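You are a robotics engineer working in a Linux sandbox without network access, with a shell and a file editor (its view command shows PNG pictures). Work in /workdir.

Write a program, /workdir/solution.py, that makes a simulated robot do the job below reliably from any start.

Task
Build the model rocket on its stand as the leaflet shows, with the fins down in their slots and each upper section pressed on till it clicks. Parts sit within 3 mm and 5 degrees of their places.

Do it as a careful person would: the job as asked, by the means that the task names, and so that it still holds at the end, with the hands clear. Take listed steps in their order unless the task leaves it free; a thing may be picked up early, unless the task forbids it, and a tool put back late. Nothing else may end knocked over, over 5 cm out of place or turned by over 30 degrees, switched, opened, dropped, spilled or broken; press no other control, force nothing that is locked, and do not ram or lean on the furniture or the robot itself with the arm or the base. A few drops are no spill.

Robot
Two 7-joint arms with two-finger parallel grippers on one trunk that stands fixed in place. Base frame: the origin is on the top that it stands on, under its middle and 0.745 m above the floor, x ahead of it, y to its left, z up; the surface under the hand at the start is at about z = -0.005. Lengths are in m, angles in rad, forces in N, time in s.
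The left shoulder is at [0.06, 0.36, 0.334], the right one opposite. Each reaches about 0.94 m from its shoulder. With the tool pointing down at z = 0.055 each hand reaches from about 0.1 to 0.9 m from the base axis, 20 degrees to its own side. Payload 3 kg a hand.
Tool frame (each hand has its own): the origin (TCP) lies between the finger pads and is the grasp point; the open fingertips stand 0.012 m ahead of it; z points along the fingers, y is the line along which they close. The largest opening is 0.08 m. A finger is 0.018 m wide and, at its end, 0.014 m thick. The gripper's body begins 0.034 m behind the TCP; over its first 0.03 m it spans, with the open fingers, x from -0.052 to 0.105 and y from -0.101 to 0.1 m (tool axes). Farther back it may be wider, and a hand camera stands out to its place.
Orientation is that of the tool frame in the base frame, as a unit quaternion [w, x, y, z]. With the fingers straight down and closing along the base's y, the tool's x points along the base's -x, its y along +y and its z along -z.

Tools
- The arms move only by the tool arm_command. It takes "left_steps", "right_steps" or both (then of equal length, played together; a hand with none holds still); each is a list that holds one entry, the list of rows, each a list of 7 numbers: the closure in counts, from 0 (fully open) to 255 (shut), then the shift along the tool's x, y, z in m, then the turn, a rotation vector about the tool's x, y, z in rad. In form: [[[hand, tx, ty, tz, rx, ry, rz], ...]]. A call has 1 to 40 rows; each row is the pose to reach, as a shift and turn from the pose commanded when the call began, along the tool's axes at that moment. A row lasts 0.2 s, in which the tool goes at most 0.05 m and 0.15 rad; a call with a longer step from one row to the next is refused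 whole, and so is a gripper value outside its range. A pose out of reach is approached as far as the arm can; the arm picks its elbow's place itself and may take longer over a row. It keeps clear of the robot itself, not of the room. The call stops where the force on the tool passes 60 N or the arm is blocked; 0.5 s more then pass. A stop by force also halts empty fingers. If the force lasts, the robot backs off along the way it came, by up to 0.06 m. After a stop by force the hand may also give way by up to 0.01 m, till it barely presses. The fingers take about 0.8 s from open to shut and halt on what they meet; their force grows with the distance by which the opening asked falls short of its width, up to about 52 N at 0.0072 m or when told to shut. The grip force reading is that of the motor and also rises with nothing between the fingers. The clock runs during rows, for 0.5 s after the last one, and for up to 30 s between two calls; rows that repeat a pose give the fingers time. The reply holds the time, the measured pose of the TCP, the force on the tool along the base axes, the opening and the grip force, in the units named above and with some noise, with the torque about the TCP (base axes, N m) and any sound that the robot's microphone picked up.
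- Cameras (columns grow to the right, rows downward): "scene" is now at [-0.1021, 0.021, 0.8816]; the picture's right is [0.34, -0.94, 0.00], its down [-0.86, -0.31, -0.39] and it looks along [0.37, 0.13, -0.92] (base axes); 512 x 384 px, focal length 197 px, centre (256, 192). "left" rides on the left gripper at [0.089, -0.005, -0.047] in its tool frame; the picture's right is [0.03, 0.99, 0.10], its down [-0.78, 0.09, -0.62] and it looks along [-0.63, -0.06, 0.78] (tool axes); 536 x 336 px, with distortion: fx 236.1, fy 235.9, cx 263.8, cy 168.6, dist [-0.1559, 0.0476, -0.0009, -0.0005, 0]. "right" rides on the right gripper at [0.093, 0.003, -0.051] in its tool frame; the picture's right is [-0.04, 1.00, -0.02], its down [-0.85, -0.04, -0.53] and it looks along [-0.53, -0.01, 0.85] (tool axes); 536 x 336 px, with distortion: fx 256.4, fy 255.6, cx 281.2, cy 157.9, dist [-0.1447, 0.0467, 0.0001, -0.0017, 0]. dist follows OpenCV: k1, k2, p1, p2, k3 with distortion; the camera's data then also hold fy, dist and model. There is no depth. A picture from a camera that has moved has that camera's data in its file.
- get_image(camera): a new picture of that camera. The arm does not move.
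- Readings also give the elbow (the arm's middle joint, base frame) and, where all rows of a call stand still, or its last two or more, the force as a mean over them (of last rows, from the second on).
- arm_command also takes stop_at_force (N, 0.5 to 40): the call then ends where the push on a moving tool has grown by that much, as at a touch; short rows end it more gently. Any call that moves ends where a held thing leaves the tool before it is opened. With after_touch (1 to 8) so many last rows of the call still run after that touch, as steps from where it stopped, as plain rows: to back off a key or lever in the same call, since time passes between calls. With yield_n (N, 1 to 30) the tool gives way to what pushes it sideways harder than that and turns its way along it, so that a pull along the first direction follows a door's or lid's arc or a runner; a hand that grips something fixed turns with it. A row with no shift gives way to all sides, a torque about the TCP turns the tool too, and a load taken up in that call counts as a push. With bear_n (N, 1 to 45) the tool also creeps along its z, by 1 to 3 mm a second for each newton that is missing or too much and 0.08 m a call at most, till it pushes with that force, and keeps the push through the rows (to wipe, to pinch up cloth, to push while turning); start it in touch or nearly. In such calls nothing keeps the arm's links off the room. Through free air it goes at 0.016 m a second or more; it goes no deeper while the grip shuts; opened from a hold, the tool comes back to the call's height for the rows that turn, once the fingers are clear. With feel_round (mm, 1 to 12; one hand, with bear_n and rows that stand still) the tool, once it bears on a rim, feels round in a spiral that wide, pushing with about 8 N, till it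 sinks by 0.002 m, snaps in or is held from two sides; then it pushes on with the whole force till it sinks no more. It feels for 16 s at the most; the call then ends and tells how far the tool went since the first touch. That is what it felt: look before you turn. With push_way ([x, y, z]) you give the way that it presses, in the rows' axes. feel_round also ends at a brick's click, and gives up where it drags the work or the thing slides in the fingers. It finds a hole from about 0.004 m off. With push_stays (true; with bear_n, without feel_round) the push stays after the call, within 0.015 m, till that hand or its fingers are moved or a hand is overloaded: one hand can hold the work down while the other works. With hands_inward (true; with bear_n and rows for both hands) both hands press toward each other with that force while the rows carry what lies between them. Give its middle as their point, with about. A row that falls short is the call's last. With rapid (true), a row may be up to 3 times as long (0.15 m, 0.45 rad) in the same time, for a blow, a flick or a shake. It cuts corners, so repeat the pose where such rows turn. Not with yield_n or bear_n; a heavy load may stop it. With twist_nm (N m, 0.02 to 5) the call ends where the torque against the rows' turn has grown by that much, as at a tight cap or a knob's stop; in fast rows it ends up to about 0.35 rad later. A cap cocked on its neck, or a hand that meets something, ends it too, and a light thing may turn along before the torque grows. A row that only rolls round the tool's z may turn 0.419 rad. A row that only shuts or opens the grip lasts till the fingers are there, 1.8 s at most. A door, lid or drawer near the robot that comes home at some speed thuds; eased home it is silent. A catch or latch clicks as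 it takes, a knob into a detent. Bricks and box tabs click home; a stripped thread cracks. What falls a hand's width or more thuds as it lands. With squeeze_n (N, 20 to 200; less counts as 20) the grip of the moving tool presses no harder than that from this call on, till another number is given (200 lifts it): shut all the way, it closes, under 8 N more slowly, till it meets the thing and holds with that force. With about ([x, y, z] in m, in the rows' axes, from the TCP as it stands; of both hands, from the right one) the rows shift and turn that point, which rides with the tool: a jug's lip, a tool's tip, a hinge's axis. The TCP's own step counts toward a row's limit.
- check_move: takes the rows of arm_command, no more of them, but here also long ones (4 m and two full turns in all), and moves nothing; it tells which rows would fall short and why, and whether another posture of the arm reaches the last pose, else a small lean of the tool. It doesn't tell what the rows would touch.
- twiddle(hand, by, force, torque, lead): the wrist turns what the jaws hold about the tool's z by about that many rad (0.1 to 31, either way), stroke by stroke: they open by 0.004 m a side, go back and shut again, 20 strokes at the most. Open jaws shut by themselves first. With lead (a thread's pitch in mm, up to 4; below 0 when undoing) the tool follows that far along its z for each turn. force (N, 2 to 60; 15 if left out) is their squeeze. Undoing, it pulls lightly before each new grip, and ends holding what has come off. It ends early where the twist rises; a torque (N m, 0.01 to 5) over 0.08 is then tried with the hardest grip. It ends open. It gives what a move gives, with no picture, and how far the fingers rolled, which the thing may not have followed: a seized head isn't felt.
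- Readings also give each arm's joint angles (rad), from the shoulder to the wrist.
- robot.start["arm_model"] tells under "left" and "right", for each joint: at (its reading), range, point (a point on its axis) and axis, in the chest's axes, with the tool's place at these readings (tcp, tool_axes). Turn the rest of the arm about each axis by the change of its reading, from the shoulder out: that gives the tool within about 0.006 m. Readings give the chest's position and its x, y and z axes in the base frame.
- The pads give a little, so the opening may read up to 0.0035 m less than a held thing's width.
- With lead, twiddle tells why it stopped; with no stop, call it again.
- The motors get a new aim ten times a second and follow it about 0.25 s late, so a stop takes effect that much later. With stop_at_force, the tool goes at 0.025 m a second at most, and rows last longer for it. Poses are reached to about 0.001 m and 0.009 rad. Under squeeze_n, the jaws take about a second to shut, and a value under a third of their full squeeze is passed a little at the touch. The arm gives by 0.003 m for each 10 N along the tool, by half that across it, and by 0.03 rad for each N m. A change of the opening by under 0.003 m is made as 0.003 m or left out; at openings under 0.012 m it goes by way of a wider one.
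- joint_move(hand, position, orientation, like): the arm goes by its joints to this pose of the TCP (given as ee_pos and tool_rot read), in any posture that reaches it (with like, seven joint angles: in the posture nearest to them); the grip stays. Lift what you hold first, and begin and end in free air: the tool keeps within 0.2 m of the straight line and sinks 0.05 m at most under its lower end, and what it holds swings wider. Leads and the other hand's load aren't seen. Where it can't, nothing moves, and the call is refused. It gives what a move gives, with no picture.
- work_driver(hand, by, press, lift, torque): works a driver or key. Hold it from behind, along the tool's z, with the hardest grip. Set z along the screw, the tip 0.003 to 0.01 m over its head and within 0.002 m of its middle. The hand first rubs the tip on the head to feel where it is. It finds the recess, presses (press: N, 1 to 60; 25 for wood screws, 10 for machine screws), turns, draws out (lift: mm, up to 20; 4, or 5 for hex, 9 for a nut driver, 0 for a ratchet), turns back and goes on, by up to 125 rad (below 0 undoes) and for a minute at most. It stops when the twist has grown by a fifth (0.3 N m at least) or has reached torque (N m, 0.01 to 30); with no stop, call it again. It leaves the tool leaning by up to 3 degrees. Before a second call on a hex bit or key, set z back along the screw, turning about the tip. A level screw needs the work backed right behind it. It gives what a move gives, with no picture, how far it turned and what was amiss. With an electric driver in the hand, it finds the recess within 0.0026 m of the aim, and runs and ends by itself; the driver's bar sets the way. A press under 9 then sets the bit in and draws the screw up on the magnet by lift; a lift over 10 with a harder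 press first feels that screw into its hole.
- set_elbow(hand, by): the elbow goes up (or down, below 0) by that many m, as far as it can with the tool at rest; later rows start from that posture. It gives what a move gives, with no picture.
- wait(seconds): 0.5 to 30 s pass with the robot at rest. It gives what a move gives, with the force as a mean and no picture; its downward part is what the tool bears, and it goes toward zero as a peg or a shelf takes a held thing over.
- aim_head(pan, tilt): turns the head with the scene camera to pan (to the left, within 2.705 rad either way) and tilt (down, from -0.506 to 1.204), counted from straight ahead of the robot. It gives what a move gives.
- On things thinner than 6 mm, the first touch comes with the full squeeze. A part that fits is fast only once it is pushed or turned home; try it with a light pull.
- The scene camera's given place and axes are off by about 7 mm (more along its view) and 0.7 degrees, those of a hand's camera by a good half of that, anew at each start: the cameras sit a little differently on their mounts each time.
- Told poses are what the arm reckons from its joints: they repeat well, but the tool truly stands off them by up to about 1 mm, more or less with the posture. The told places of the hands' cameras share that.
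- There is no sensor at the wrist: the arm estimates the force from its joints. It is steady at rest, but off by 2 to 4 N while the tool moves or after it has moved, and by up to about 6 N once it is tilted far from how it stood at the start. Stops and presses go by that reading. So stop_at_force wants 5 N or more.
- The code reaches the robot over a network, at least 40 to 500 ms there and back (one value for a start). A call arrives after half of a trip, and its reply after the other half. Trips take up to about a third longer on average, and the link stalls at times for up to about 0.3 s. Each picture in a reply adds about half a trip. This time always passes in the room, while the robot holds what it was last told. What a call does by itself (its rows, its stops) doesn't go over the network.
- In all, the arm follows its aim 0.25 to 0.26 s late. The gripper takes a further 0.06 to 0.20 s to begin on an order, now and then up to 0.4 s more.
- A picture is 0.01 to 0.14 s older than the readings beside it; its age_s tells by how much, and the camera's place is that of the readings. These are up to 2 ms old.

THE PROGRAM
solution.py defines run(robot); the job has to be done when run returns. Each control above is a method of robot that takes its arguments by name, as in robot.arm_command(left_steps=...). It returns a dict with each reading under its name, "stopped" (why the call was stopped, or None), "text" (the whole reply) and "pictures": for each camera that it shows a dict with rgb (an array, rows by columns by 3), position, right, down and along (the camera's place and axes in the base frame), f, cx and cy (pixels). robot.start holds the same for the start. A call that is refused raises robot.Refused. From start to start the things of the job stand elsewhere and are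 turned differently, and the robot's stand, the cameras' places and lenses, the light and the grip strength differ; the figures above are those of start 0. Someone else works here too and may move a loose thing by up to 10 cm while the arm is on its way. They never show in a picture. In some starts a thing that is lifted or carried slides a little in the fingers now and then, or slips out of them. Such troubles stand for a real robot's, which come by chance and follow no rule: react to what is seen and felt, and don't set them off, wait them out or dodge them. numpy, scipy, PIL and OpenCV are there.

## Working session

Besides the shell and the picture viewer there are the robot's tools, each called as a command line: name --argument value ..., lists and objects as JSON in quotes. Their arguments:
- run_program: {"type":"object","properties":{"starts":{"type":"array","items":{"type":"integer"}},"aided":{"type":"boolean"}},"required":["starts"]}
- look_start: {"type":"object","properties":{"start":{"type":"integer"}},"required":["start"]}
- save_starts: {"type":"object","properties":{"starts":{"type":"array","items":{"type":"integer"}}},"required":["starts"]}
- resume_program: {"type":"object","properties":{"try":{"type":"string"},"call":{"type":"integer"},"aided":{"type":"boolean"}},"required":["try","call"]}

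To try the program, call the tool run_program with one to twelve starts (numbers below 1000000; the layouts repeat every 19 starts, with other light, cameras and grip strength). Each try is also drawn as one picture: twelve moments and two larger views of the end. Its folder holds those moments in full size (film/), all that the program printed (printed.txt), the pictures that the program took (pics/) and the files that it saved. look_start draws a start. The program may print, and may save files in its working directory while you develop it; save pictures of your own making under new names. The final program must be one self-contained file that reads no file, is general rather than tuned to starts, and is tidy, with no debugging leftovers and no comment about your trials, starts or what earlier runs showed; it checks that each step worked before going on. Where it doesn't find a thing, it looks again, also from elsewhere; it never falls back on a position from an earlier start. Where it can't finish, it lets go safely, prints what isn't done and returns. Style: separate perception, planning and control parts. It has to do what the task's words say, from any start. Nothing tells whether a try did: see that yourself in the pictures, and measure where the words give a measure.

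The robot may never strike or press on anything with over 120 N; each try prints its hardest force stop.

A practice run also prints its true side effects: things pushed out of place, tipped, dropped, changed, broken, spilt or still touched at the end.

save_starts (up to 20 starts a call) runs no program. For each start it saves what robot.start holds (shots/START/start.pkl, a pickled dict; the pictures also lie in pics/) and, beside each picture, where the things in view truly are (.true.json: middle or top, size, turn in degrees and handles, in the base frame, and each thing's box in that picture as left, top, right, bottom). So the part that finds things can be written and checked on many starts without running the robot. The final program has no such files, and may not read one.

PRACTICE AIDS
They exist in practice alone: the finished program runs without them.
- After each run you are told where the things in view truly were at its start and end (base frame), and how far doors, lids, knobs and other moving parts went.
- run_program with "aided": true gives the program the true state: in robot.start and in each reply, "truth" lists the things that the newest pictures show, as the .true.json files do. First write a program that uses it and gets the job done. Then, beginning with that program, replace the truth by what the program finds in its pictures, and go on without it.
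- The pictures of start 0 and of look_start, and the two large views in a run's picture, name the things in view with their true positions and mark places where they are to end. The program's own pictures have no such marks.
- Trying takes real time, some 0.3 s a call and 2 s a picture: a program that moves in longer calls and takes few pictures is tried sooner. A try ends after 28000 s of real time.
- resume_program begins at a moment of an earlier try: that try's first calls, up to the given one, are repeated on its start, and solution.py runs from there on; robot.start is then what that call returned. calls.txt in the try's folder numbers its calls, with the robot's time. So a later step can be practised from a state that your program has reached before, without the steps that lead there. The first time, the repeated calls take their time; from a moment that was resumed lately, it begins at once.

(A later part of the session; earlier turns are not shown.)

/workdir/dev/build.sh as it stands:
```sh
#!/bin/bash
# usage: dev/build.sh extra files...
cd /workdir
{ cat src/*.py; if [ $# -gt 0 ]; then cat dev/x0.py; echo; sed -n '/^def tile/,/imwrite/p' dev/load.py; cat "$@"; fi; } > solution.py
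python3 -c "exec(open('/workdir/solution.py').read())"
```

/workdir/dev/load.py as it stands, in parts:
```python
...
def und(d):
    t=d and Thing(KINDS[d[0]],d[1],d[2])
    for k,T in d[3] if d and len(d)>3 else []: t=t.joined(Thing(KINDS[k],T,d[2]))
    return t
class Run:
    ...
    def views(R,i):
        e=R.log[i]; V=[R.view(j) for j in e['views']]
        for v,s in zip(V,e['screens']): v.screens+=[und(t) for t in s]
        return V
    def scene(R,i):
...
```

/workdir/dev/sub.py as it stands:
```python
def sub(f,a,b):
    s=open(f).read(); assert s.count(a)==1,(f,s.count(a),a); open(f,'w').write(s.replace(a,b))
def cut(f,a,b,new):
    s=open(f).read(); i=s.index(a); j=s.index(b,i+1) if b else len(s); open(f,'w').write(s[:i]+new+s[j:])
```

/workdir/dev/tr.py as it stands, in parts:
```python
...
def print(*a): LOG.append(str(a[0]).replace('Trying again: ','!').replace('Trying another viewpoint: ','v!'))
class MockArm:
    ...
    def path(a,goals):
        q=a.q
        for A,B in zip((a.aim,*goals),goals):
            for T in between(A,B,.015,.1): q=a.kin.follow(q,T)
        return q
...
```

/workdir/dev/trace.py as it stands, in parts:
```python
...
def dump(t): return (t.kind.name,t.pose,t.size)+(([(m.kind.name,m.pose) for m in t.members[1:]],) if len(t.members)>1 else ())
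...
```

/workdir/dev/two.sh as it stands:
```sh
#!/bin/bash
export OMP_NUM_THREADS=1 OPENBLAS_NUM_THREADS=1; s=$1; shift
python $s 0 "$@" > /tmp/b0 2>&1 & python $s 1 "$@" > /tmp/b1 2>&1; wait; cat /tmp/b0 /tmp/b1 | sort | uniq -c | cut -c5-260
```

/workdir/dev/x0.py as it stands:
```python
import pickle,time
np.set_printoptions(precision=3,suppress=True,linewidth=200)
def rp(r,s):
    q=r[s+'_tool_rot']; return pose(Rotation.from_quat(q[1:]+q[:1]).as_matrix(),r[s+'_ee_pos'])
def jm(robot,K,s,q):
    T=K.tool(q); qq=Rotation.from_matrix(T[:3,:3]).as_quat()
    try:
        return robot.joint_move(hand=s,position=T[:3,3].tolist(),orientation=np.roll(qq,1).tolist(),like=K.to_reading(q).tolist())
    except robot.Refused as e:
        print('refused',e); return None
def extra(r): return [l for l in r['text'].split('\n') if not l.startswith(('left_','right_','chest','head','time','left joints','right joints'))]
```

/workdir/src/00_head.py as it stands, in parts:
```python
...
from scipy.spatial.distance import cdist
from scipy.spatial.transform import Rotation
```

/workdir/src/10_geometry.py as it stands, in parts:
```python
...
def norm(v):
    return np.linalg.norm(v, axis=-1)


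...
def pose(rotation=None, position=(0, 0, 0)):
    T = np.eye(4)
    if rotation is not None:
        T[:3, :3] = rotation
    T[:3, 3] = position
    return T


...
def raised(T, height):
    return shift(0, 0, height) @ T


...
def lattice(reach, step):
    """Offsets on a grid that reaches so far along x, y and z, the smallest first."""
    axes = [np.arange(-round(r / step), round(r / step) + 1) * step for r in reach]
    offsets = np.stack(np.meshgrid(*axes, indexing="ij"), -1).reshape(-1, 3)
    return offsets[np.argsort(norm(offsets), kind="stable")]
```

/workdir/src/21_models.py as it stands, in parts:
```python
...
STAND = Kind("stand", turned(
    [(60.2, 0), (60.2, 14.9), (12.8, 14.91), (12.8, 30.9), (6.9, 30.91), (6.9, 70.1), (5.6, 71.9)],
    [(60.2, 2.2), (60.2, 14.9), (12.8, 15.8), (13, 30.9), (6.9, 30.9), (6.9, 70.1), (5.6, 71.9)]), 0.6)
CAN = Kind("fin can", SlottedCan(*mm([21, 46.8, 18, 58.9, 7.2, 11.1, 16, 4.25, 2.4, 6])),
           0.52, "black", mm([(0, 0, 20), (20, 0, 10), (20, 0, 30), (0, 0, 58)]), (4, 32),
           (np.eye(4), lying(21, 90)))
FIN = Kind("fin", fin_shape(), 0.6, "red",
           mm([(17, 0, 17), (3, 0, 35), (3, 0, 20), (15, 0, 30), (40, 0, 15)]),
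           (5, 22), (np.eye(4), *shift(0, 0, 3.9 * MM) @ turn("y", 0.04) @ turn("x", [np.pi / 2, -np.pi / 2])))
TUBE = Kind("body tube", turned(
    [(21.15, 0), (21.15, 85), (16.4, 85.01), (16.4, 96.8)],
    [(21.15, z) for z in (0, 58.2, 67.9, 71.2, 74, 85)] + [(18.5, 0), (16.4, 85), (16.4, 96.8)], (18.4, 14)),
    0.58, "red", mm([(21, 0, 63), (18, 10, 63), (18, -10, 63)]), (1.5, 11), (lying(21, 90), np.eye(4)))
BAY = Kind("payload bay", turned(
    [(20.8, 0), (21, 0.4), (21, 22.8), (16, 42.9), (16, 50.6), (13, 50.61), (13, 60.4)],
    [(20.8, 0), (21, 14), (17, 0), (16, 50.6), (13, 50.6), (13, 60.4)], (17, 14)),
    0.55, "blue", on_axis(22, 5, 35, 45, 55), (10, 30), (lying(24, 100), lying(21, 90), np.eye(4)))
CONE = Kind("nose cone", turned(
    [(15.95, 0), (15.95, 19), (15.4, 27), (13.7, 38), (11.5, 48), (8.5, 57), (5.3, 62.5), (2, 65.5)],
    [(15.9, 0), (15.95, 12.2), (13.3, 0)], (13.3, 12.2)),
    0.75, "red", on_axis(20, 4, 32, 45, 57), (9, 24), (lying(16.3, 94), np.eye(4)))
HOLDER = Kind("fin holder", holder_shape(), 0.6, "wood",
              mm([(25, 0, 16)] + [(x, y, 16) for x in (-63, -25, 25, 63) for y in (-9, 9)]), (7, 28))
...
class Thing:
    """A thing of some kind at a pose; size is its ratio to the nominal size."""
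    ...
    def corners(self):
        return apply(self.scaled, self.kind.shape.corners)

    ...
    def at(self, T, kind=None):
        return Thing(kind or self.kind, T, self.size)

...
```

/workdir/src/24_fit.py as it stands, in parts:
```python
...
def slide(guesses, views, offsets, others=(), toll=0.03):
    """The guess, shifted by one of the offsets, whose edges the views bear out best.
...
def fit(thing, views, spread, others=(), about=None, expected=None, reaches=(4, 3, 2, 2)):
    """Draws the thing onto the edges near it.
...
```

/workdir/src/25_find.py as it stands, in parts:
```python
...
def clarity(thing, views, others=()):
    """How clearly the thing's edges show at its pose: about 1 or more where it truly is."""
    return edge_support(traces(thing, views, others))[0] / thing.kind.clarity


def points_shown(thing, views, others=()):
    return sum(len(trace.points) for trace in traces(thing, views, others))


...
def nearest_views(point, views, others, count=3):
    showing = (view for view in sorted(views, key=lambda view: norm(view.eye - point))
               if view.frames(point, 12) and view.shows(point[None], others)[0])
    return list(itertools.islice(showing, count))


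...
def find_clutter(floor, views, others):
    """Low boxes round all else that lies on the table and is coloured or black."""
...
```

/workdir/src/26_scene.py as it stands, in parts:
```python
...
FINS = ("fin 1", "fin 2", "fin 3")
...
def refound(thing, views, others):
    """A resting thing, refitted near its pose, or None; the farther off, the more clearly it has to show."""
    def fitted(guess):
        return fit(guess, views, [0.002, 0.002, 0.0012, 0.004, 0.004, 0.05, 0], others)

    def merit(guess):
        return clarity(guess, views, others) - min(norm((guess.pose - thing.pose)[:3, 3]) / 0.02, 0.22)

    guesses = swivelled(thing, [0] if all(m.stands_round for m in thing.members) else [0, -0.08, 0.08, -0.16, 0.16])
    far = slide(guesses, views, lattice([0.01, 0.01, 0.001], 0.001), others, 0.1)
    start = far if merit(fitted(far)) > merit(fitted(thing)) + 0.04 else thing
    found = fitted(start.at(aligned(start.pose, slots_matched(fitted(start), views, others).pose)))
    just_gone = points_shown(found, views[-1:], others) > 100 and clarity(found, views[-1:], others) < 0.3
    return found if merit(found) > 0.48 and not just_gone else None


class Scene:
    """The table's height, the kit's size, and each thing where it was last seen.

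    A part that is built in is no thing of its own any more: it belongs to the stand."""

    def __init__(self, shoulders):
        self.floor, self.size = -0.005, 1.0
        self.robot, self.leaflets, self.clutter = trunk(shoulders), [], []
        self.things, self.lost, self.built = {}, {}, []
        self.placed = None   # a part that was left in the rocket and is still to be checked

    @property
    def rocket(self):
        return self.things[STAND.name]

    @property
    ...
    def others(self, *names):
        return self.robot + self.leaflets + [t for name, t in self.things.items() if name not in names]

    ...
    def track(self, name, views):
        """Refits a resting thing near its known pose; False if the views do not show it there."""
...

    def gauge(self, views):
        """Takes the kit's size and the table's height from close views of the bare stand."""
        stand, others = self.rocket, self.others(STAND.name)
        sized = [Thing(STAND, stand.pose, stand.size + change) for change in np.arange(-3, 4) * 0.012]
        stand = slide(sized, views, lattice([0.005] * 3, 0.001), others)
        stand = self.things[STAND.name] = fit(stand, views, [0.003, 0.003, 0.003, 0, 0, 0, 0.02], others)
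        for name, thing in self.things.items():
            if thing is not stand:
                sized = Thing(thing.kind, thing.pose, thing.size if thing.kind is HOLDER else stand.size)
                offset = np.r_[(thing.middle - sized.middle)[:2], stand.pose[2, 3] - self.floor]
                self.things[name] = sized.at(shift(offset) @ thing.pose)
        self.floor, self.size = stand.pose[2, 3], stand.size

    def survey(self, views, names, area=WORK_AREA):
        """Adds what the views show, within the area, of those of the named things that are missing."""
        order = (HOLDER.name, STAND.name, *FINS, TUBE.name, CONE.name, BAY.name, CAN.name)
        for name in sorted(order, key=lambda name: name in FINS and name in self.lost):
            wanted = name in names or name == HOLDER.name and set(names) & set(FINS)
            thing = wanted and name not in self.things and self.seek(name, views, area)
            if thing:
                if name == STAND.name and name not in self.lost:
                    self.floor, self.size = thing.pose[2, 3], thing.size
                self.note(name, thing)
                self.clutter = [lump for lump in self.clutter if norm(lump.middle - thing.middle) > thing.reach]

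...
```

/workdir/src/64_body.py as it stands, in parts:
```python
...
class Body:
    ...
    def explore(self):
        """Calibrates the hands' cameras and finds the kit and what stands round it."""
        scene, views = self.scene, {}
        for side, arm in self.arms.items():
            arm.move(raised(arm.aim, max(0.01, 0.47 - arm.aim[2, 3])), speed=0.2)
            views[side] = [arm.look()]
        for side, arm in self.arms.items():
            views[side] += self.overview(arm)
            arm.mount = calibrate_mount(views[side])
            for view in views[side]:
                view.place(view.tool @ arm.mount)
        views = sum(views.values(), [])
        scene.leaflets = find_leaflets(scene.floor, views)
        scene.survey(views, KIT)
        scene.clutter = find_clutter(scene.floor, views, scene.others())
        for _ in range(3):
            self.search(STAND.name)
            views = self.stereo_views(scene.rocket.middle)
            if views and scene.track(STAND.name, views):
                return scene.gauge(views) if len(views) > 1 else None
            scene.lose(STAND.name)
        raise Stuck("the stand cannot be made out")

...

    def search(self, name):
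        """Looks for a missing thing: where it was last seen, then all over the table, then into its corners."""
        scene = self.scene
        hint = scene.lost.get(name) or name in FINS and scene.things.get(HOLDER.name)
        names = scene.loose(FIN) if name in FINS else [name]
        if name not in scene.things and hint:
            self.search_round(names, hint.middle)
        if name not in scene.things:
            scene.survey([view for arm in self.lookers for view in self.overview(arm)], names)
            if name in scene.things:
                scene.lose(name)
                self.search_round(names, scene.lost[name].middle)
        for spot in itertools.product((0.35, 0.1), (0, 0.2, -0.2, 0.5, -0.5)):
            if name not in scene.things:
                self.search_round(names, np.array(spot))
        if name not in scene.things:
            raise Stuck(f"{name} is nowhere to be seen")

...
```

View /workdir/v/a.png

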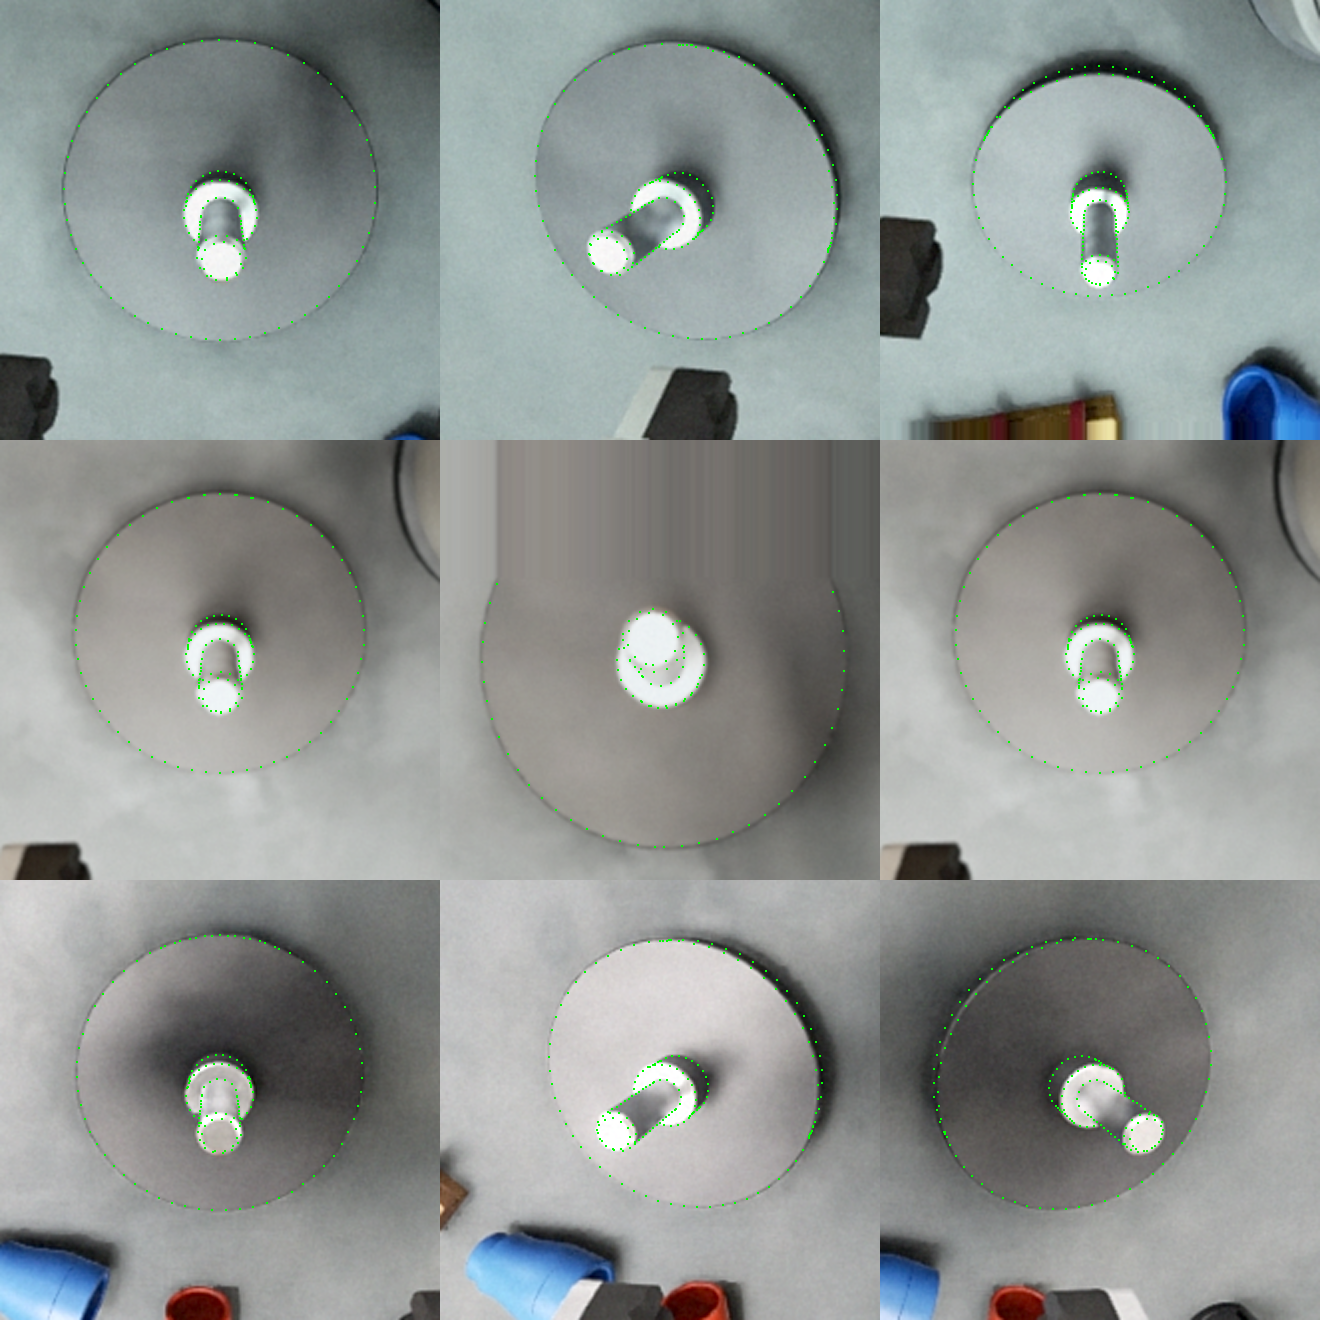

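```bash
cd /workdir && export OMP_NUM_THREADS=1 OPENBLAS_NUM_THREADS=1; cat > /tmp/a.py <<'EOF'
exec(open('/workdir/dev/load.py').read())
X={x[0]:x[1]/.47714 for x in pickle.load(open('/tmp/sz.pkl','rb'))}; T=[]
for name in ('036_start72','033_start62','028_start43','028_start38','027_start53','025_start52','027_start69','036_start73','036_start74','035_start64','035_start65'):
    R=Run(name); i=[i for i,e in enumerate(R.log) if e['what']=='gauge'][0]; V=R.views(i); S=R.scene(i); b=S.rocket; a=und(R.log[i]['after']); o=S.others('stand')
    tr=[t for t in V[0].truth if t['name']=='rocket stand'][0]; print(name,'%+.3f'%(a.size-X[name]),tr['size'],tr['foot_top_z'])
    for v,j in zip(V,R.log[i]['views']):
        t=slide([Thing(STAND,b.pose,X[name])],[v],lattice([.006]*3,.001),o); t=fit(t,[v],[.01,.01,.01,0,0,0,0],o); e=R.d['views'][j]
        q=[h for h in R.d['hops'] if h[5]<=e['t'] and h[0]==e['side']][-1][3]
        print('    ',e['side'],((t.middle-tr['centre'])*1000).round(1),q.round(2))
EOF
python3 /tmp/a.py; cat src/23_calib.py
```

```text
036_start72 -0.018 [0.128, 0.128, 0.077] [-0.007, 0.07]
     left [ 0.2 -0.4 -3.1] [-0.46  0.32 -0.88 -2.38 -0.11  2.44 -1.99]
     left [-1.  -1.5 -1.5] [-0.12 -0.01 -1.18 -2.64 -0.48  2.43 -1.65]
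     left [ 1.1 -1.  -2.5] [-0.13  0.5  -1.33 -2.43  0.25  2.44 -2.41]
033_start62 -0.022 [0.118, 0.118, 0.071] [-0.01, 0.061]
     left [ 1.4 -0.7 -4.5] [-0.98  0.19 -0.48 -2.46 -0.41  2.57 -1.98]
     left [-0.3 -0.5 -4.4] [-0.98  0.26 -0.32 -2.42 -0.4   2.56 -1.83]
028_start43 -0.005 [0.118, 0.118, 0.071] [-0.01, 0.061]
     left [-0.2  0.2 -1. ] [-0.7   0.25 -0.66 -2.44  0.16  2.56 -0.73]
     left [-0.6  0.2 -0.6] [-0.61  0.31 -0.58 -2.35  0.21  2.52 -0.59]
     left [ 0.6 -0.2 -1.4] [-0.14  0.97 -1.4  -2.37  1.12  2.1  -1.54]
028_start38 -0.013 [0.115, 0.115, 0.069] [-0.005, 0.063]
     right [ 0.1  1.1 -1.1] [ 0.6   0.25  0.52 -2.3   0.02  2.34  1.36]
     right [ 0.7 -0.4 -2.9] [ 0.74  0.4   0.53 -2.1  -0.05  2.28  1.54]
     right [-0.2  0.1  0.8] [ 0.9   0.11  0.06 -2.45  0.14  2.36  1.11]
027_start53 -0.017 [0.128, 0.128, 0.077] [-0.007, 0.07]
     left [ 1.  -0.2 -1.4] [-0.83  0.2  -0.52 -2.35 -0.1   2.36 -1.99]
     left [ 0.5 -1.6 -0.9] [-1.28 -0.06 -0.02 -2.62 -0.23  2.39 -1.83]
     left [-6.3 -7.3  0.9] [-0.11  0.5  -1.37 -2.39  0.42  2.32 -2.52]
025_start52 -0.014 [0.127, 0.127, 0.076] [-0.004, 0.073]
     right [ 0.3  1.1 -2.7] [ 0.31  0.18  0.89 -2.44 -0.09  2.26  0.94]
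     right [ 1.   0.4 -2.2] [ 0.5   0.23  0.9  -2.39 -0.07  2.25  1.11]
     right [-0.4  7.8 -4.7] [ 0.34  0.16  0.67 -2.43 -0.11  2.26  0.76]
027_start69 -0.007 [0.123, 0.123, 0.074] [-0.006, 0.067]
     right [ 0.6  1.6 -1.1] [ 0.36  0.18  0.68 -2.4  -0.28  2.2   0.93]
     right [0.4 0.9 1.4] [ 0.48  0.22  0.74 -2.39 -0.25  2.2   1.11]
     right [0. 1. 1.] [ 0.42  0.17  0.43 -2.35 -0.29  2.19  0.76]
036_start73 -0.002 [0.12, 0.12, 0.072] [-0.01, 0.062]
     right [ 0.1  0.5 -0.3] [ 0.58 -0.06  0.5  -2.68  0.18  2.38  0.73]
     right [ 1.1 -0.5 -1.7] [ 0.11 -0.07  1.19 -2.62  0.3   2.36  0.85]
     right [ 0.5 -1.1  1.8] [ 0.42 -0.03  0.42 -2.67  0.06  2.39  0.58]
036_start74 +0.002 [0.116, 0.116, 0.07] [-0.002, 0.067]
     right [ 0.5  1.1 -2.8] [ 0.64 -0.02  0.48 -2.62 -0.25  2.36  0.52]
     right [0.4 0.2 0.3] [ 1.1  -0.09  0.23 -2.72 -0.16  2.37  0.67]
     right [0.4 0.2 0.4] [ 0.88  0.08  0.06 -2.47 -0.31  2.34  0.39]
035_start64 +0.000 [0.125, 0.125, 0.075] [-0.006, 0.068]
     right [ 1.   0.8 -0.8] [ 0.97  0.29  0.34 -2.18 -0.03  2.2   1.15]
     right [ 0.4 -0.1  1. ] [ 0.72  0.24  0.42 -2.26 -0.09  2.21  1.02]
     right [0.2 0.3 0.7] [ 1.2   0.06  0.16 -2.42  0.09  2.22  1.12]
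035_start65 -0.000 [0.119, 0.119, 0.072] [-0.001, 0.071]
     right [ 0.2  0.9 -1.9] [ 1.04 -0.14  0.21 -2.74  0.13  2.29  0.93]
     right [ 1.3  0.3 -1.9] [-0.25  0.43  1.64 -2.64 -0.4   2.26  1.55]
     right [ 0.3 -0.2  0.4] [-0.85  0.69  1.73 -2.72 -0.76  2.03  1.37]
# ======================================================================================
# PERCEPTION: how a hand camera truly sits on its gripper
# ======================================================================================

def matched_rays(views):
    """For each pair of views, the rays to the features that both of them show."""
    finder, features = cv2.SIFT_create(1500, contrastThreshold=0.02), []
    for view in views:
        spots, marks = finder.detectAndCompute(cv2.cvtColor(view.rgb, cv2.COLOR_RGB2GRAY), None)
        if len(spots) > 10:
            features.append((view, view.local_rays([np.subtract(s.pt, 0.25) for s in spots]), marks))
    pairs = []
    for (a, rays_a, marks_a), (b, rays_b, marks_b) in itertools.combinations(features, 2):
        good = [(m.queryIdx, m.trainIdx) for m, n in cv2.BFMatcher().knnMatch(marks_a, marks_b, 2)
                if m.distance < 0.75 * n.distance]
        if good and norm(a.eye - b.eye) > 0.05:
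            i, j = np.transpose(good)
            pairs.append((a, b, rays_a[i], rays_b[j]))
    return pairs


def ray_gaps(pair, mount):
    """By how many pixels each two matched rays miss each other."""
    a, b, rays_a, rays_b = pair
    A, B = a.tool @ mount, b.tool @ mount
    u, v, base = rays_a @ A[:3, :3].T, rays_b @ B[:3, :3].T, unit(B[:3, 3] - A[:3, 3])
    across_u, across_v = np.cross(base, u), np.cross(base, v)
    return a.focal[0] * np.sum(across_u * v, 1) / np.hypot(norm(across_u), norm(across_v))


def calibrate_mount(views):
    """The camera's pose in the tool frame, from its own finger pads and from features of the room."""
    spread = np.array([0.003, 0.003, 0.005] + [0.006] * 3)
    told = inv(views[0].tool) @ views[0].told
    blend = View(dict(views[0].picture, rgb=np.mean([view.rgb for view in views], 0)))
    pads = Thing(Kind("pads", pad_lines(views[0].opening)), np.eye(4))
    pairs = matched_rays(views)

    def mount(x):
        return told @ from_step(x * spread)

    def gaps(x):
        return np.concatenate([[]] + [ray_gaps(pair, mount(x)) for pair in pairs])

    def pad_trace(x):
        blend.place(mount(x))
        return Trace(blend, pads)

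    def refined(x):
        for width in (3, 2, 1.5, 1, 1, 0.7):
            trace = pad_trace(x).match(max(width, 2))
            weights = np.r_[trace.weights, np.full(len(gaps(x)), 0.5)]
            x = robust_solve(lambda x: np.r_[trace.misses(inv(mount(x))), gaps(x)], weights, x, width, 0.5)
        return x

    def merit(x):
        return pad_trace(x).support(np.zeros((1, 3)))[0] * (20 + np.exp(-2 * gaps(x) ** 2).sum())

    shifts = lattice([0.012, 0.012, 0.0105], 0.00075) * [1, 1, 2]
    support = pad_trace(np.zeros(6)).support(-shifts @ told[:3, :3].T) - (norm(shifts / spread[:3]) / 10) ** 2
    good = np.argsort(-support)[:1000]
    guesses = thin_out(shifts[good], support[good], 0.004)[:6]
    return mount(max((refined(np.r_[guess, 0, 0, 0] / spread) for guess in guesses), key=merit))
```

```bash
cd /workdir && cat > /tmp/sz.py <<'EOF'
exec(open('/workdir/dev/load.py').read())
X={x[0]:x for x in pickle.load(open('/tmp/sz.pkl','rb'))}; OUT={}
for name in list(X)[int(sys.argv[1])::2]:
    R=Run(name); i=[i for i,e in enumerate(R.log) if e['what']=='gauge'][0]; S=R.scene(1); V=R.views(0); true=X[name][1]/.47714; d={'gauge':X[name][3]-true,'survey':X[name][2]-true}
    for n,t in S.things.items():
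        o=S.others(n); near=nearest_views(t.middle,V,o,8)
        if near:
            for _ in range(2): t=fit(t,near,[.003,.003,.003,0,0,.05,.03],o,reaches=(2,2))
            d[n]=t.size-true
    OUT[name]=d
pickle.dump(OUT,open(f'/tmp/sz{sys.argv[1]}.pkl','wb'))
EOF
dev/two.sh /tmp/sz.py; cat > /tmp/a.py <<'EOF'
import pickle,numpy as np
D={**pickle.load(open('/tmp/sz0.pkl','rb')),**pickle.load(open('/tmp/sz1.pkl','rb'))}
for k in list(D['036_start72']):
    x=np.array([d[k] for d in D.values() if k in d]); print('%-12s med %+.4f mad %.4f sd %.4f'%(k,np.median(x),1.48*np.median(abs(x-np.median(x))),x.std()),np.sort(x)[[0,1,-2,-1]].round(3))
for n in ('036_start72','033_start62','028_start38','027_start53','025_start52','022_start34'): print(n,{k[-4:]:round(float(v),3) for k,v in D[n].items()})
EOF
python3 /tmp/a.py
```

```text
gauge        med +0.0000 mad 0.0033 sd 0.0064 [-0.022 -0.018  0.005  0.006]
survey       med +0.0024 mad 0.0060 sd 0.0099 [-0.038 -0.036  0.013  0.019]
stand        med +0.0028 mad 0.0053 sd 0.0074 [-0.025 -0.025  0.013  0.014]
fin 1        med -0.0064 mad 0.0058 sd 0.0074 [-0.023 -0.022  0.006  0.016]
fin 2        med -0.0050 mad 0.0067 sd 0.0074 [-0.02  -0.019  0.007  0.022]
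fin 3        med -0.0047 mad 0.0059 sd 0.0054 [-0.02  -0.015  0.008  0.008]
body tube    med +0.0040 mad 0.0037 sd 0.0042 [-0.008 -0.005  0.011  0.014]
nose cone    med -0.0111 mad 0.0061 sd 0.0064 [-0.022 -0.021  0.001  0.002]
payload bay  med -0.0119 mad 0.0055 sd 0.0093 [-0.068 -0.033 -0.005 -0.004]
fin can      med -0.0107 mad 0.0057 sd 0.0064 [-0.031 -0.026 -0.002 -0.002]
036_start72 {'auge': -0.018, 'rvey': -0.001, 'tand': -0.001, 'in 1': -0.009, 'in 2': -0.009, 'in 3': -0.011, 'tube': 0.005, 'cone': -0.013, ' bay': -0.012, ' can': -0.011}
033_start62 {'auge': -0.022, 'rvey': -0.002, 'tand': -0.002, 'in 1': -0.006, 'in 2': -0.003, 'in 3': -0.0, 'tube': 0.001, 'cone': -0.013, ' bay': -0.014, ' can': -0.02}
028_start38 {'auge': -0.013, 'rvey': -0.005, 'tand': -0.001, 'in 1': -0.012, 'in 2': -0.005, 'in 3': -0.007, 'tube': -0.0, 'cone': -0.011, ' bay': -0.007, ' can': -0.007}
027_start53 {'auge': -0.017, 'rvey': -0.005, 'tand': -0.003, 'in 1': -0.008, 'in 2': -0.004, 'in 3': -0.001, 'tube': 0.005, 'cone': -0.009, ' bay': -0.015, ' can': -0.007}
025_start52 {'auge': -0.014, 'rvey': 0.006, 'tand': 0.005, 'in 1': -0.01, 'in 2': -0.001, 'in 3': -0.014, 'tube': 0.001, 'cone': -0.007, ' bay': -0.011, ' can': -0.01}
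022_start34 {'auge': -0.013, 'rvey': 0.002, 'tand': -0.0, 'in 1': -0.022, 'in 2': -0.009, 'in 3': -0.009, 'tube': 0.004, 'cone': -0.008, ' bay': -0.016, ' can': -0.024}
```

```bash
cd /workdir && cat > /tmp/sz.py <<'EOF'
exec(open('/workdir/dev/load.py').read())
X={x[0]:x for x in pickle.load(open('/tmp/sz.pkl','rb'))}; OUT={}
for name in list(X)[int(sys.argv[1])::2]:
    R=Run(name); S=R.scene(1); V=R.views(0); true=X[name][1]/.47714; d={}; z={}
    tz=[t['foot_top_z'][0] for v in V for t in v.truth or [] if t['name']=='rocket stand'][0]
    for n,t in S.things.items():
        o=S.others(n); near=nearest_views(t.middle,V,o,8)
        if near and n!='fin holder':
            for _ in range(2): t=fit(t,near,[.003,.003,.003,0,0,.05,.03],o,reaches=(2,2))
            d[n]=t.size-true; z[n]=t.corners[:,2].min()-tz if n not in FINS else t.pose[2,3]-.008*true-tz
    OUT[name]=(d,z,X[name][3]-true,X[name][4])
pickle.dump(OUT,open(f'/tmp/sz{sys.argv[1]}.pkl','wb'))
EOF
dev/two.sh /tmp/sz.py; cat > /tmp/a.py <<'EOF'
import pickle,numpy as np
from scipy.stats import trim_mean
D={**pickle.load(open('/tmp/sz0.pkl','rb')),**pickle.load(open('/tmp/sz1.pkl','rb'))}
def st(k,x): x=np.array(x); print('%-12s med %+.4f mad %.4f sd %.4f'%(k,np.median(x),1.48*np.median(abs(x-np.median(x))),x.std()),np.sort(x)[[0,1,-2,-1]].round(4))
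B={k:np.median([d[0][k] for d in D.values() if k in d[0]]) for k in D['036_start72'][0]}
st('median',[np.median(list(d[0].values())) for d in D.values()]); st('trim',[trim_mean(list(d[0].values()),.13) for d in D.values()])
st('debiased',[trim_mean([v-B[k] for k,v in d[0].items()],.26) for d in D.values()])
st('deb+gauge',[np.median([v-B[k] for k,v in d[0].items()]+[d[2]]*3) for d in D.values()])
st('clipgauge',[np.clip(d[2],*(trim_mean(list(d[0].values()),.13)+.0055+np.array([-.004,.004]))) for d in D.values()])
for k in B: st('z '+k,[d[1][k] for d in D.values() if k in d[1]])
st('z trim',[trim_mean(list(d[1].values()),.13) for d in D.values()]); st('z gauge',[d[3] for d in D.values()])
EOF
python3 /tmp/a.py
```

```text
median       med -0.0058 mad 0.0045 sd 0.0041 [-0.016  -0.0148 -0.0001  0.0002]
trim         med -0.0059 mad 0.0031 sd 0.0036 [-0.0162 -0.0132 -0.0004 -0.0004]
debiased     med +0.0001 mad 0.0029 sd 0.0032 [-0.0075 -0.0075  0.0051  0.0062]
deb+gauge    med +0.0000 mad 0.0024 sd 0.0024 [-0.0061 -0.0053  0.0036  0.0045]
clipgauge    med -0.0001 mad 0.0034 sd 0.0033 [-0.0092 -0.008   0.0043  0.0045]
z stand      med +0.0007 mad 0.0006 sd 0.0009 [-0.0013 -0.0012  0.0026  0.003 ]
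z fin 1      med +0.0003 mad 0.0013 sd 0.0012 [-0.0022 -0.0019  0.0025  0.0035]
z fin 2      med -0.0000 mad 0.0012 sd 0.0011 [-0.0017 -0.0016  0.0022  0.0035]
z fin 3      med +0.0003 mad 0.0012 sd 0.0012 [-0.0019 -0.0016  0.0033  0.0037]
z body tube  med -0.0003 mad 0.0007 sd 0.0009 [-0.0022 -0.0015  0.0018  0.0021]
z nose cone  med +0.0001 mad 0.0010 sd 0.0011 [-0.0018 -0.0017  0.0025  0.0029]
z payload bay med +0.0006 mad 0.0011 sd 0.0010 [-0.0018 -0.0014  0.0024  0.0029]
z fin can    med +0.0007 mad 0.0007 sd 0.0009 [-0.0008 -0.0006  0.0027  0.0028]
z trim       med +0.0003 mad 0.0008 sd 0.0008 [-0.0012 -0.0011  0.0016  0.0028]
z gauge      med +0.0006 mad 0.0006 sd 0.0006 [-0.0004 -0.0002  0.0018  0.0021]
```

```bash
cd /workdir && cat src/00_head.py && python3 - <<'EOF'
exec(open('dev/sub.py').read())
cut('src/26_scene.py','    def gauge(self, views):','    def survey(self','''    def gauge(self, views):
        """Takes the kit's size and the table's height from all of its things, and refits them to these."""
        def refitted(name, thing, leeway):
            near = nearest_views(thing.middle, views, self.others(name), 8) or views
            return fit(thing, near, [0.003] * 3 + [0, 0, 0.05, leeway], self.others(name), reaches=[2] * 4)

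        things = {name: refitted(name, t, 0.03) for name, t in self.things.items() if t.kind is not HOLDER}
        self.size = trim_mean([thing.size for thing in things.values()], 0.13) + self.BLUR
        things = {name: refitted(name, Thing(t.kind, t.pose, self.size), 0) for name, t in things.items()}
        feet = {name: thing.corners[:, 2].min() for name, thing in things.items() if thing.kind is not FIN}
        self.floor = np.median(list(feet.values()))
        for name, thing in things.items():
            self.things[name] = thing.at(raised(thing.pose, self.floor - feet.get(name, self.floor)))

''')
sub('src/26_scene.py','''it belongs to the stand."""

''','''it belongs to the stand."""

    BLUR = 0.006   # from afar, the parts look that much smaller than they are

''')
sub('src/26_scene.py','''    far = slide(guesses, views, lattice([0.01, 0.01, 0.001], 0.001), others, 0.1)
''','''    leeway = max(0.001, 0.018 * np.ptp(thing.corners[:, 2]))
    far = slide(guesses, views, lattice([0.01, 0.01, leeway], 0.001), others, 0.1)
''')
cut('src/64_body.py','''        scene.clutter = find_clutter''','    def search(self, name):','''        if STAND.name in scene.things:
            scene.gauge(views)
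        scene.clutter = find_clutter(scene.floor, views, scene.others())

''')
sub('src/00_head.py','from scipy.spatial.transform import Rotation\n','from scipy.spatial.transform import Rotation\nfrom scipy.stats import trim_mean\n')
EOF
grep -n "def lattice" -A6 src/10_geometry.py
cat > /tmp/sz.py <<'EOF'
exec(open('/workdir/dev/load.py').read())
TN={'rocket stand':STAND,'fin can':CAN,'body tube':TUBE,'payload bay':BAY,'nose cone':CONE,'fin holder':HOLDER,'rocket fin':FIN}
X={x[0]:x for x in pickle.load(open('/tmp/sz.pkl','rb'))}; OUT={}
for name in list(X)[int(sys.argv[1])::2]:
    R=Run(name); S=R.scene(1); V=R.views(0); true=X[name][1]/.47714
    L=[t for v in V for t in v.truth or [] if t['name'] in TN]
    tz=[t['foot_top_z'][0] for t in L if t['name']=='rocket stand'][0]
    def err(): return {n:min((t.middle-x['centre'] for x in L if TN[x['name']] is t.kind),key=norm,default=np.zeros(3)) for n,t in S.things.items()}
    a=err(); t0=time.time(); S.gauge(V)
    OUT[name]=(S.size-true,S.floor-tz,a,err(),time.time()-t0)
pickle.dump(OUT,open(f'/tmp/sz{sys.argv[1]}.pkl','wb'))
EOF
dev/two.sh /tmp/sz.py; cat > /tmp/a.py <<'EOF'
import pickle,numpy as np
D={**pickle.load(open('/tmp/sz0.pkl','rb')),**pickle.load(open('/tmp/sz1.pkl','rb'))}
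def st(k,x): x=np.array(x); print('%-12s med %+.4f mad %.4f sd %.4f'%(k,np.median(x),1.48*np.median(abs(x-np.median(x))),x.std()),np.sort(x)[[0,1,-2,-1]].round(4))
st('size',[d[0] for d in D.values()]); st('floor',[d[1] for d in D.values()]); st('t',[d[4] for d in D.values()])
for k in D['036_start72'][2]: print(k,*[(np.median([abs(d[i][k]) for d in D.values() if k in d[i]],0)*1000).round(1) for i in (2,3)])
EOF
python3 /tmp/a.py
```

```text
"""Builds the model rocket on its stand."""

import collections
import copy
import dataclasses
import functools
import itertools
import re

import cv2
import numpy as np
from scipy.spatial import ConvexHull
from scipy.spatial.distance import cdist
from scipy.spatial.transform import Rotation

112:def lattice(reach, step):
113-    """Offsets on a grid that reaches so far along x, y and z, the smallest first."""
114-    axes = [np.arange(-round(r / step), round(r / step) + 1) * step for r in reach]
115-    offsets = np.stack(np.meshgrid(*axes, indexing="ij"), -1).reshape(-1, 3)
116-    return offsets[np.argsort(norm(offsets), kind="stable")]
117-
118-
size         med +0.0014 mad 0.0032 sd 0.0040 [-0.0144 -0.0096  0.0067  0.0077]
floor        med +0.0001 mad 0.0007 sd 0.0008 [-0.0013 -0.0013  0.002   0.0021]
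t            med +1.4170 mad 0.1962 sd 0.2745 [0.4886 0.5017 1.7347 1.869 ]
fin holder [0.5 0.3 0.8] [0.5 0.3 0.8]
stand [0.4 0.4 0.8] [0.4 0.4 0.5]
fin 1 [0.4 0.5 0.6] [0.5 0.5 0.6]
fin 2 [0.4 0.5 0.6] [0.4 0.6 0.7]
fin 3 [0.4 0.4 0.6] [0.4 0.4 0.6]
body tube [0.4 0.4 0.8] [0.4 0.3 0.4]
nose cone [0.4 0.4 0.8] [0.5 0.5 0.8]
payload bay [0.5 0.5 0.7] [0.4 0.5 0.6]
fin can [0.4 0.5 0.7] [0.4 0.5 0.4]
```

```bash
cd /workdir && python3 - <<'EOF'
exec(open('dev/sub.py').read())
cut('src/26_scene.py','    def gauge(self, views):','    def survey(self','''    def gauge(self, views):
        """Takes the kit's size and the table's height from all of its things, and refits them to these."""
        def refitted(name, leeway):
            thing, others = self.things[name], self.others(name)
            return fit(Thing(thing.kind, thing.pose, self.size), nearest_views(thing.middle, views, others, 8) or views,
                       [0.003] * 3 + [0, 0, 0.05, leeway], others, reaches=[2] * 4)

        names = [name for name in self.things if name != HOLDER.name]
        for _ in range(3):
            self.size = trim_mean([refitted(name, 0.03).size for name in names], 0.13) + self.BLUR
            self.things.update({name: refitted(name, 0) for name in names})
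        feet = {name: self.things[name].corners[:, 2].min() for name in names if name not in FINS}
        self.floor = np.median(list(feet.values()))
        for name, foot in feet.items():
            self.things[name] = self.things[name].at(raised(self.things[name].pose, self.floor - foot))

''')
EOF
dev/two.sh /tmp/sz.py; python3 /tmp/a.py | head -3
```

```text
size         med +0.0011 mad 0.0030 sd 0.0034 [-0.0066 -0.0064  0.0066  0.0066]
floor        med +0.0000 mad 0.0007 sd 0.0009 [-0.0015 -0.0015  0.002   0.0022]
t            med +4.2968 mad 0.6009 sd 0.8178 [1.5105 1.5482 5.3677 5.5185]
```

```bash
cd /workdir && sed -i 's/BLUR = 0.006 /BLUR = 0.005 /' src/26_scene.py && head -3 dev/tl.py dev/ty.py && cat > /tmp/tk.py <<'EOF'
exec(open('/workdir/dev/load.py').read())
N=[n for n in sorted(os.listdir('runs')) if n[:3]>='031' and os.path.exists(f'runs/{n}/log.pkl')]
for name in N[int(sys.argv[1])::2]:
    R=Run(name)
    for i,e in enumerate(R.log):
        if e['what']=='track' and e['name']=='stand' and len(e['built'])>=1:
            S=R.scene(i); V=R.views(i); old=und(e['after']); t0=time.time(); ok=S.track('stand',V); t0=time.time()-t0; new=S.rocket; o=S.others('stand')
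            if norm(new.middle-old.middle)>.0007: print(f'{name}:{i}',len(e['built']),ok,((new.middle-old.middle)*1000).round(1),'%.2f -> %.2f  %.1fs'%(clarity(old,V,o),clarity(new,V,o),t0),points_shown(new,V,o))
            else: print('same')
EOF
dev/two.sh /tmp/tk.py
```

```text
==> dev/tl.py <==
# leaflet detection against the truth
_n=__name__; __name__='x'; exec(open('/workdir/dev/tb.py').read()); __name__=_n
def leaf_truth(name):

==> dev/ty.py <==
# slot direction statistic against the truth
exec(open('/workdir/dev/load.py').read())
half=int(sys.argv[1]); out=[]
  1 031_start68:90 6 True [-0.6 -0.4  2.8] 0.60 -> 1.23  0.2s 167
  1 033_start62:80 5 True [0.3 0.4 0.9] 1.33 -> 1.35  0.3s 222
  1 033_start62:97 6 True [0.6 1.1 2.7] 1.30 -> 1.33  0.3s 251
  1 035_start64:76 5 True [ 0.1 -0.1  1.1] 0.57 -> 1.34  0.1s 74
  1 035_start65:62 5 True [-0.   0.   0.9] 0.68 -> 1.45  0.2s 151
  1 036_start72:101 5 True [0.  0.1 3.2] 0.73 -> 1.41  0.1s 69
  1 036_start72:103 5 True [-0.1  0.   3.3] 0.83 -> 1.36  0.1s 66
  1 036_start72:121 6 True [0.5 1.  2.6] 1.40 -> 1.41  0.3s 235
  1 036_start72:73 5 True [1.3 1.2 3.3] 0.70 -> 1.35  0.1s 71
  1 036_start72:75 5 True [1.1 0.9 3.1] 0.71 -> 1.36  0.2s 145
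  1 036_start72:77 5 True [-0.1  0.   3.2] 0.80 -> 1.40  0.1s 66
  1 036_start72:79 5 True [1.8 1.4 2.3] 0.83 -> 1.32  0.1s 70
  1 036_start72:81 5 True [1.5 1.3 2.8] 0.74 -> 1.36  0.1s 66
  1 036_start72:83 5 True [1.4 1.3 2.8] 0.75 -> 1.39  0.1s 66
  1 036_start72:85 5 True [1.5 1.3 2.7] 0.78 -> 1.40  0.1s 66
  1 036_start72:87 5 True [-0.   0.1  3.2] 0.77 -> 1.32  0.1s 66
  1 036_start72:89 5 True [1.3 0.9 2.5] 0.81 -> 1.34  0.1s 70
  1 036_start72:91 5 True [1.3 1.2 2.7] 0.80 -> 1.37  0.1s 66
  1 036_start72:93 5 True [1.3 1.2 2.7] 0.78 -> 1.37  0.1s 67
  1 036_start72:95 5 True [1.3 1.1 2.7] 0.78 -> 1.37  0.1s 66
  1 036_start72:97 5 True [-0.   0.1  3.2] 0.74 -> 1.36  0.1s 68
  1 036_start72:99 5 True [-0.   0.1  3.2] 0.78 -> 1.38  0.1s 71
  1 036_start73:79 6 True [ 1.   0.4 -0.1] 1.21 -> 1.15  0.1s 95
  1 036_start76:78 5 True [ 0.4 -0.1  2.7] 0.79 -> 1.47  0.1s 71
  1 036_start76:80 5 True [ 0.1 -0.   2.7] 0.81 -> 1.46  0.2s 151
313 same
```

```bash
cd /workdir && dev/build.sh dev/trace.py && grep -n "stereo\|gauge" dev/tr.py dev/tp.py dev/tm.py | head
```

```text
(no output)
```

run_program --starts '[78,79,80,91]' --aided true

```text
start 78: the program ran to its end; ended at 619 s after 436 calls; force stops 0; side effects: none; picture: runs/037_start78/film.png
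truly, at the start (base frame, m): rocket stand middle [0.212, 0.236, 0.033], turned -12.0 degrees; fin can middle [0.292, -0.188, 0.026], turned -7.0 degrees; rocket fin middle [0.276, -0.252, 0.025], turned 37.0 degrees; rocket fin middle [0.307, -0.292, 0.025], turned 37.0 degrees; rocket fin middle [0.33, -0.338, 0.025], turned 39.0 degrees; body tube middle [0.421, 0.059, 0.018], turned -69.0 degrees; payload bay middle [0.304, -0.031, 0.016], turned -23.0 degrees; nose cone middle [0.225, -0.104, 0.012], turned -57.0 degrees; leaflet middle [0.623, -0.173, 0.122], turned -93.0 degrees; leaflet middle [0.604, 0.263, 0.122], turned 49.0 degrees; planet carrier middle [0.419, -0.476, 0.011], turned -140.0 degrees; fin holder middle [0.308, -0.291, 0.007], turned -53.0 degrees; leaflet middle [0.606, -0.613, 0.122], turned -109.0 degrees; ring gear middle [0.269, -0.553, 0.013], turned -39.0 degrees; stub antenna middle [0.83, 0.29, 0.014], turned 93.0 degrees
truly, at the end (base frame, m): rocket stand middle [0.212, 0.236, 0.033], turned -12.0 degrees; fin can middle [0.212, 0.235, 0.057], turned -70.0 degrees; rocket fin middle [0.185, 0.258, 0.053], turned 140.0 degrees; rocket fin middle [0.206, 0.201, 0.053], turned -100.0 degrees; rocket fin middle [0.245, 0.248, 0.053], turned 20.0 degrees; body tube middle [0.212, 0.235, 0.12], turned -30.0 degrees; payload bay middle [0.212, 0.235, 0.185], turned -59.0 degrees; nose cone middle [0.212, 0.235, 0.235], turned -50.0 degrees
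t 619 cpu 75 calls 435 pics 66 pecks [0, 1, 2, 0, 0, 0, 0] grip 56
313 put_down
570 refused
613 The rocket is built.

start 79: the program ran to its end; ended at 626 s after 382 calls; force stops 0; side effects: none; picture: runs/037_start79/film.png
truly, at the start (base frame, m): rocket stand middle [0.167, 0.108, 0.029], turned -85.0 degrees; fin can middle [0.374, 0.117, 0.022], turned -165.0 degrees; body tube middle [0.352, -0.003, 0.013], turned -31.0 degrees; payload bay middle [0.18, -0.132, 0.011], turned 107.0 degrees; nose cone middle [0.337, 0.262, 0.006], turned -94.0 degrees; leaflet middle [0.643, 0.256, 0.115], turned 68.0 degrees; leaflet middle [0.556, -0.172, 0.115], turned -117.0 degrees; leaflet middle [0.428, -0.593, 0.115], turned -114.0 degrees; flight camera middle [0.874, 0.161, 0.002], turned 84.0 degrees; planet carrier middle [0.268, -0.466, 0.005], turned -120.0 degrees; stub antenna middle [0.868, 0.226, 0.008], turned 37.0 degrees; fin holder middle [0.285, -0.158, 0.0], turned -105.0 degrees; ring gear middle [0.176, -0.407, 0.005], turned -105.0 degrees; flight board middle [0.942, 0.131, -0.004], turned 97.0 degrees; quadcopter frame middle [0.904, -0.043, 0.007], turned 68.0 degrees
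truly, at the end (base frame, m): rocket stand middle [0.167, 0.108, 0.029], turned -85.0 degrees; fin can middle [0.167, 0.108, 0.055], turned -161.0 degrees; rocket fin middle [0.18, 0.072, 0.051], turned -71.0 degrees; rocket fin middle [0.193, 0.137, 0.052], turned 49.0 degrees; rocket fin middle [0.129, 0.116, 0.051], turned 169.0 degrees; body tube middle [0.167, 0.108, 0.125], turned 122.0 degrees; payload bay middle [0.167, 0.108, 0.196], turned -26.0 degrees; nose cone middle [0.167, 0.108, 0.251], turned -20.0 degrees
t 626 cpu 77 calls 382 pics 65 pecks [0, 0, 2, 0, 0, 0, 0] grip 41
376 Trying again: body tube is not where it was.
616 The rocket is built.

start 80: the program ran to its end; ended at 653 s after 448 calls; force stops 0; side effects: none; picture: runs/037_start80/film.png
truly, at the start (base frame, m): rocket stand middle [0.177, -0.059, 0.03], turned -62.0 degrees; fin can middle [0.312, 0.226, 0.023], turned -29.0 degrees; rocket fin middle [0.347, -0.092, 0.022], turned 16.0 degrees; rocket fin middle [0.365, -0.137, 0.022], turned 17.0 degrees; rocket fin middle [0.379, -0.183, 0.022], turned 15.0 degrees; body tube middle [0.407, 0.017, 0.015], turned 87.0 degrees; payload bay middle [0.333, 0.119, 0.013], turned 31.0 degrees; nose cone middle [0.166, 0.144, 0.008], turned 177.0 degrees; leaflet middle [0.609, -0.032, 0.13], turned -82.0 degrees; quadcopter frame middle [0.877, 0.238, 0.01], turned 86.0 degrees; leaflet middle [0.668, -0.468, 0.13], turned -82.0 degrees; leaflet middle [0.544, 0.406, 0.13], turned 99.0 degrees; planet carrier middle [0.479, -0.345, 0.006], turned -129.0 degrees; flight camera middle [0.777, 0.412, 0.005], turned 117.0 degrees; ring gear middle [0.355, -0.42, 0.008], turned -82.0 degrees; yellow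 motor arm middle [1.022, 0.06, 0.016], turned -172.0 degrees
truly, at the end (base frame, m): rocket stand middle [0.177, -0.059, 0.03], turned -62.0 degrees; fin can middle [0.177, -0.059, 0.056], turned 179.0 degrees; rocket fin middle [0.145, -0.041, 0.052], turned 149.0 degrees; rocket fin middle [0.21, -0.042, 0.052], turned 29.0 degrees; rocket fin middle [0.177, -0.097, 0.052], turned -91.0 degrees; body tube middle [0.177, -0.059, 0.123], turned 4.0 degrees; payload bay middle [0.177, -0.059, 0.191], turned 11.0 degrees; nose cone middle [0.177, -0.059, 0.245], turned 0.0 degrees
t 653 cpu 97 calls 446 pics 75 pecks [0, 0, 0, 1, 0, 0, 0] grip 51
85 Trying again: fin can is not where it was.
204 ['heard: thud']
205 Trying again: fin 1 has slipped out of the fingers.
421 refused
429 slid body tube [-6.3, 7.4, 408.9]
429 Trying again: body tube cannot be brought there as it is held.
429 put_down
545 refused
646 The rocket is built.

start 91: the program ran to its end; ended at 711 s after 470 calls; force stops 0; side effects: none; picture: runs/037_start91/film.png
truly, at the start (base frame, m): rocket stand middle [0.12, -0.12, 0.031], turned -1.0 degrees; fin can middle [0.344, 0.121, 0.025], turned 18.0 degrees; rocket fin middle [0.296, -0.127, 0.023], turned 14.0 degrees; rocket fin middle [0.308, -0.177, 0.023], turned 14.0 degrees; rocket fin middle [0.325, -0.225, 0.023], turned 13.0 degrees; body tube middle [0.261, 0.229, 0.015], turned 126.0 degrees; payload bay middle [0.276, -0.006, 0.014], turned 53.0 degrees; nose cone middle [0.156, 0.062, 0.009], turned -111.0 degrees; leaflet middle [0.567, -0.083, 0.131], turned -88.0 degrees; ring gear middle [0.291, -0.459, 0.007], turned -49.0 degrees; leaflet middle [0.582, -0.523, 0.131], turned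 -88.0 degrees; planet carrier middle [0.418, -0.381, 0.006], turned -104.0 degrees; gearbox bridge middle [0.431, -0.66, -0.003], turned -102.0 degrees; gearbox base middle [0.218, -0.652, 0.022], turned -138.0 degrees; fin holder middle [0.309, -0.177, 0.002], turned -76.0 degrees
truly, at the end (base frame, m): rocket stand middle [0.12, -0.12, 0.031], turned -1.0 degrees; fin can middle [0.12, -0.12, 0.059], turned 10.0 degrees; rocket fin middle [0.113, -0.082, 0.055], turned 100.0 degrees; rocket fin middle [0.09, -0.146, 0.055], turned -140.0 degrees; rocket fin middle [0.157, -0.134, 0.055], turned -20.0 degrees; body tube middle [0.12, -0.12, 0.129], turned 39.0 degrees; payload bay middle [0.12, -0.12, 0.201], turned 50.0 degrees; nose cone middle [0.12, -0.12, 0.257], turned 40.0 degrees
t 711 cpu 89 calls 470 pics 74 pecks [0, 0, 0, 0, 0, 0, 0] grip 40
138 push_home
404 push_home
526 push_home
560 Trying again: the fingers slide on payload bay.
565 push_home
591 Trying again: the fingers slide on payload bay.
598 push_home
704 The rocket is built.
```

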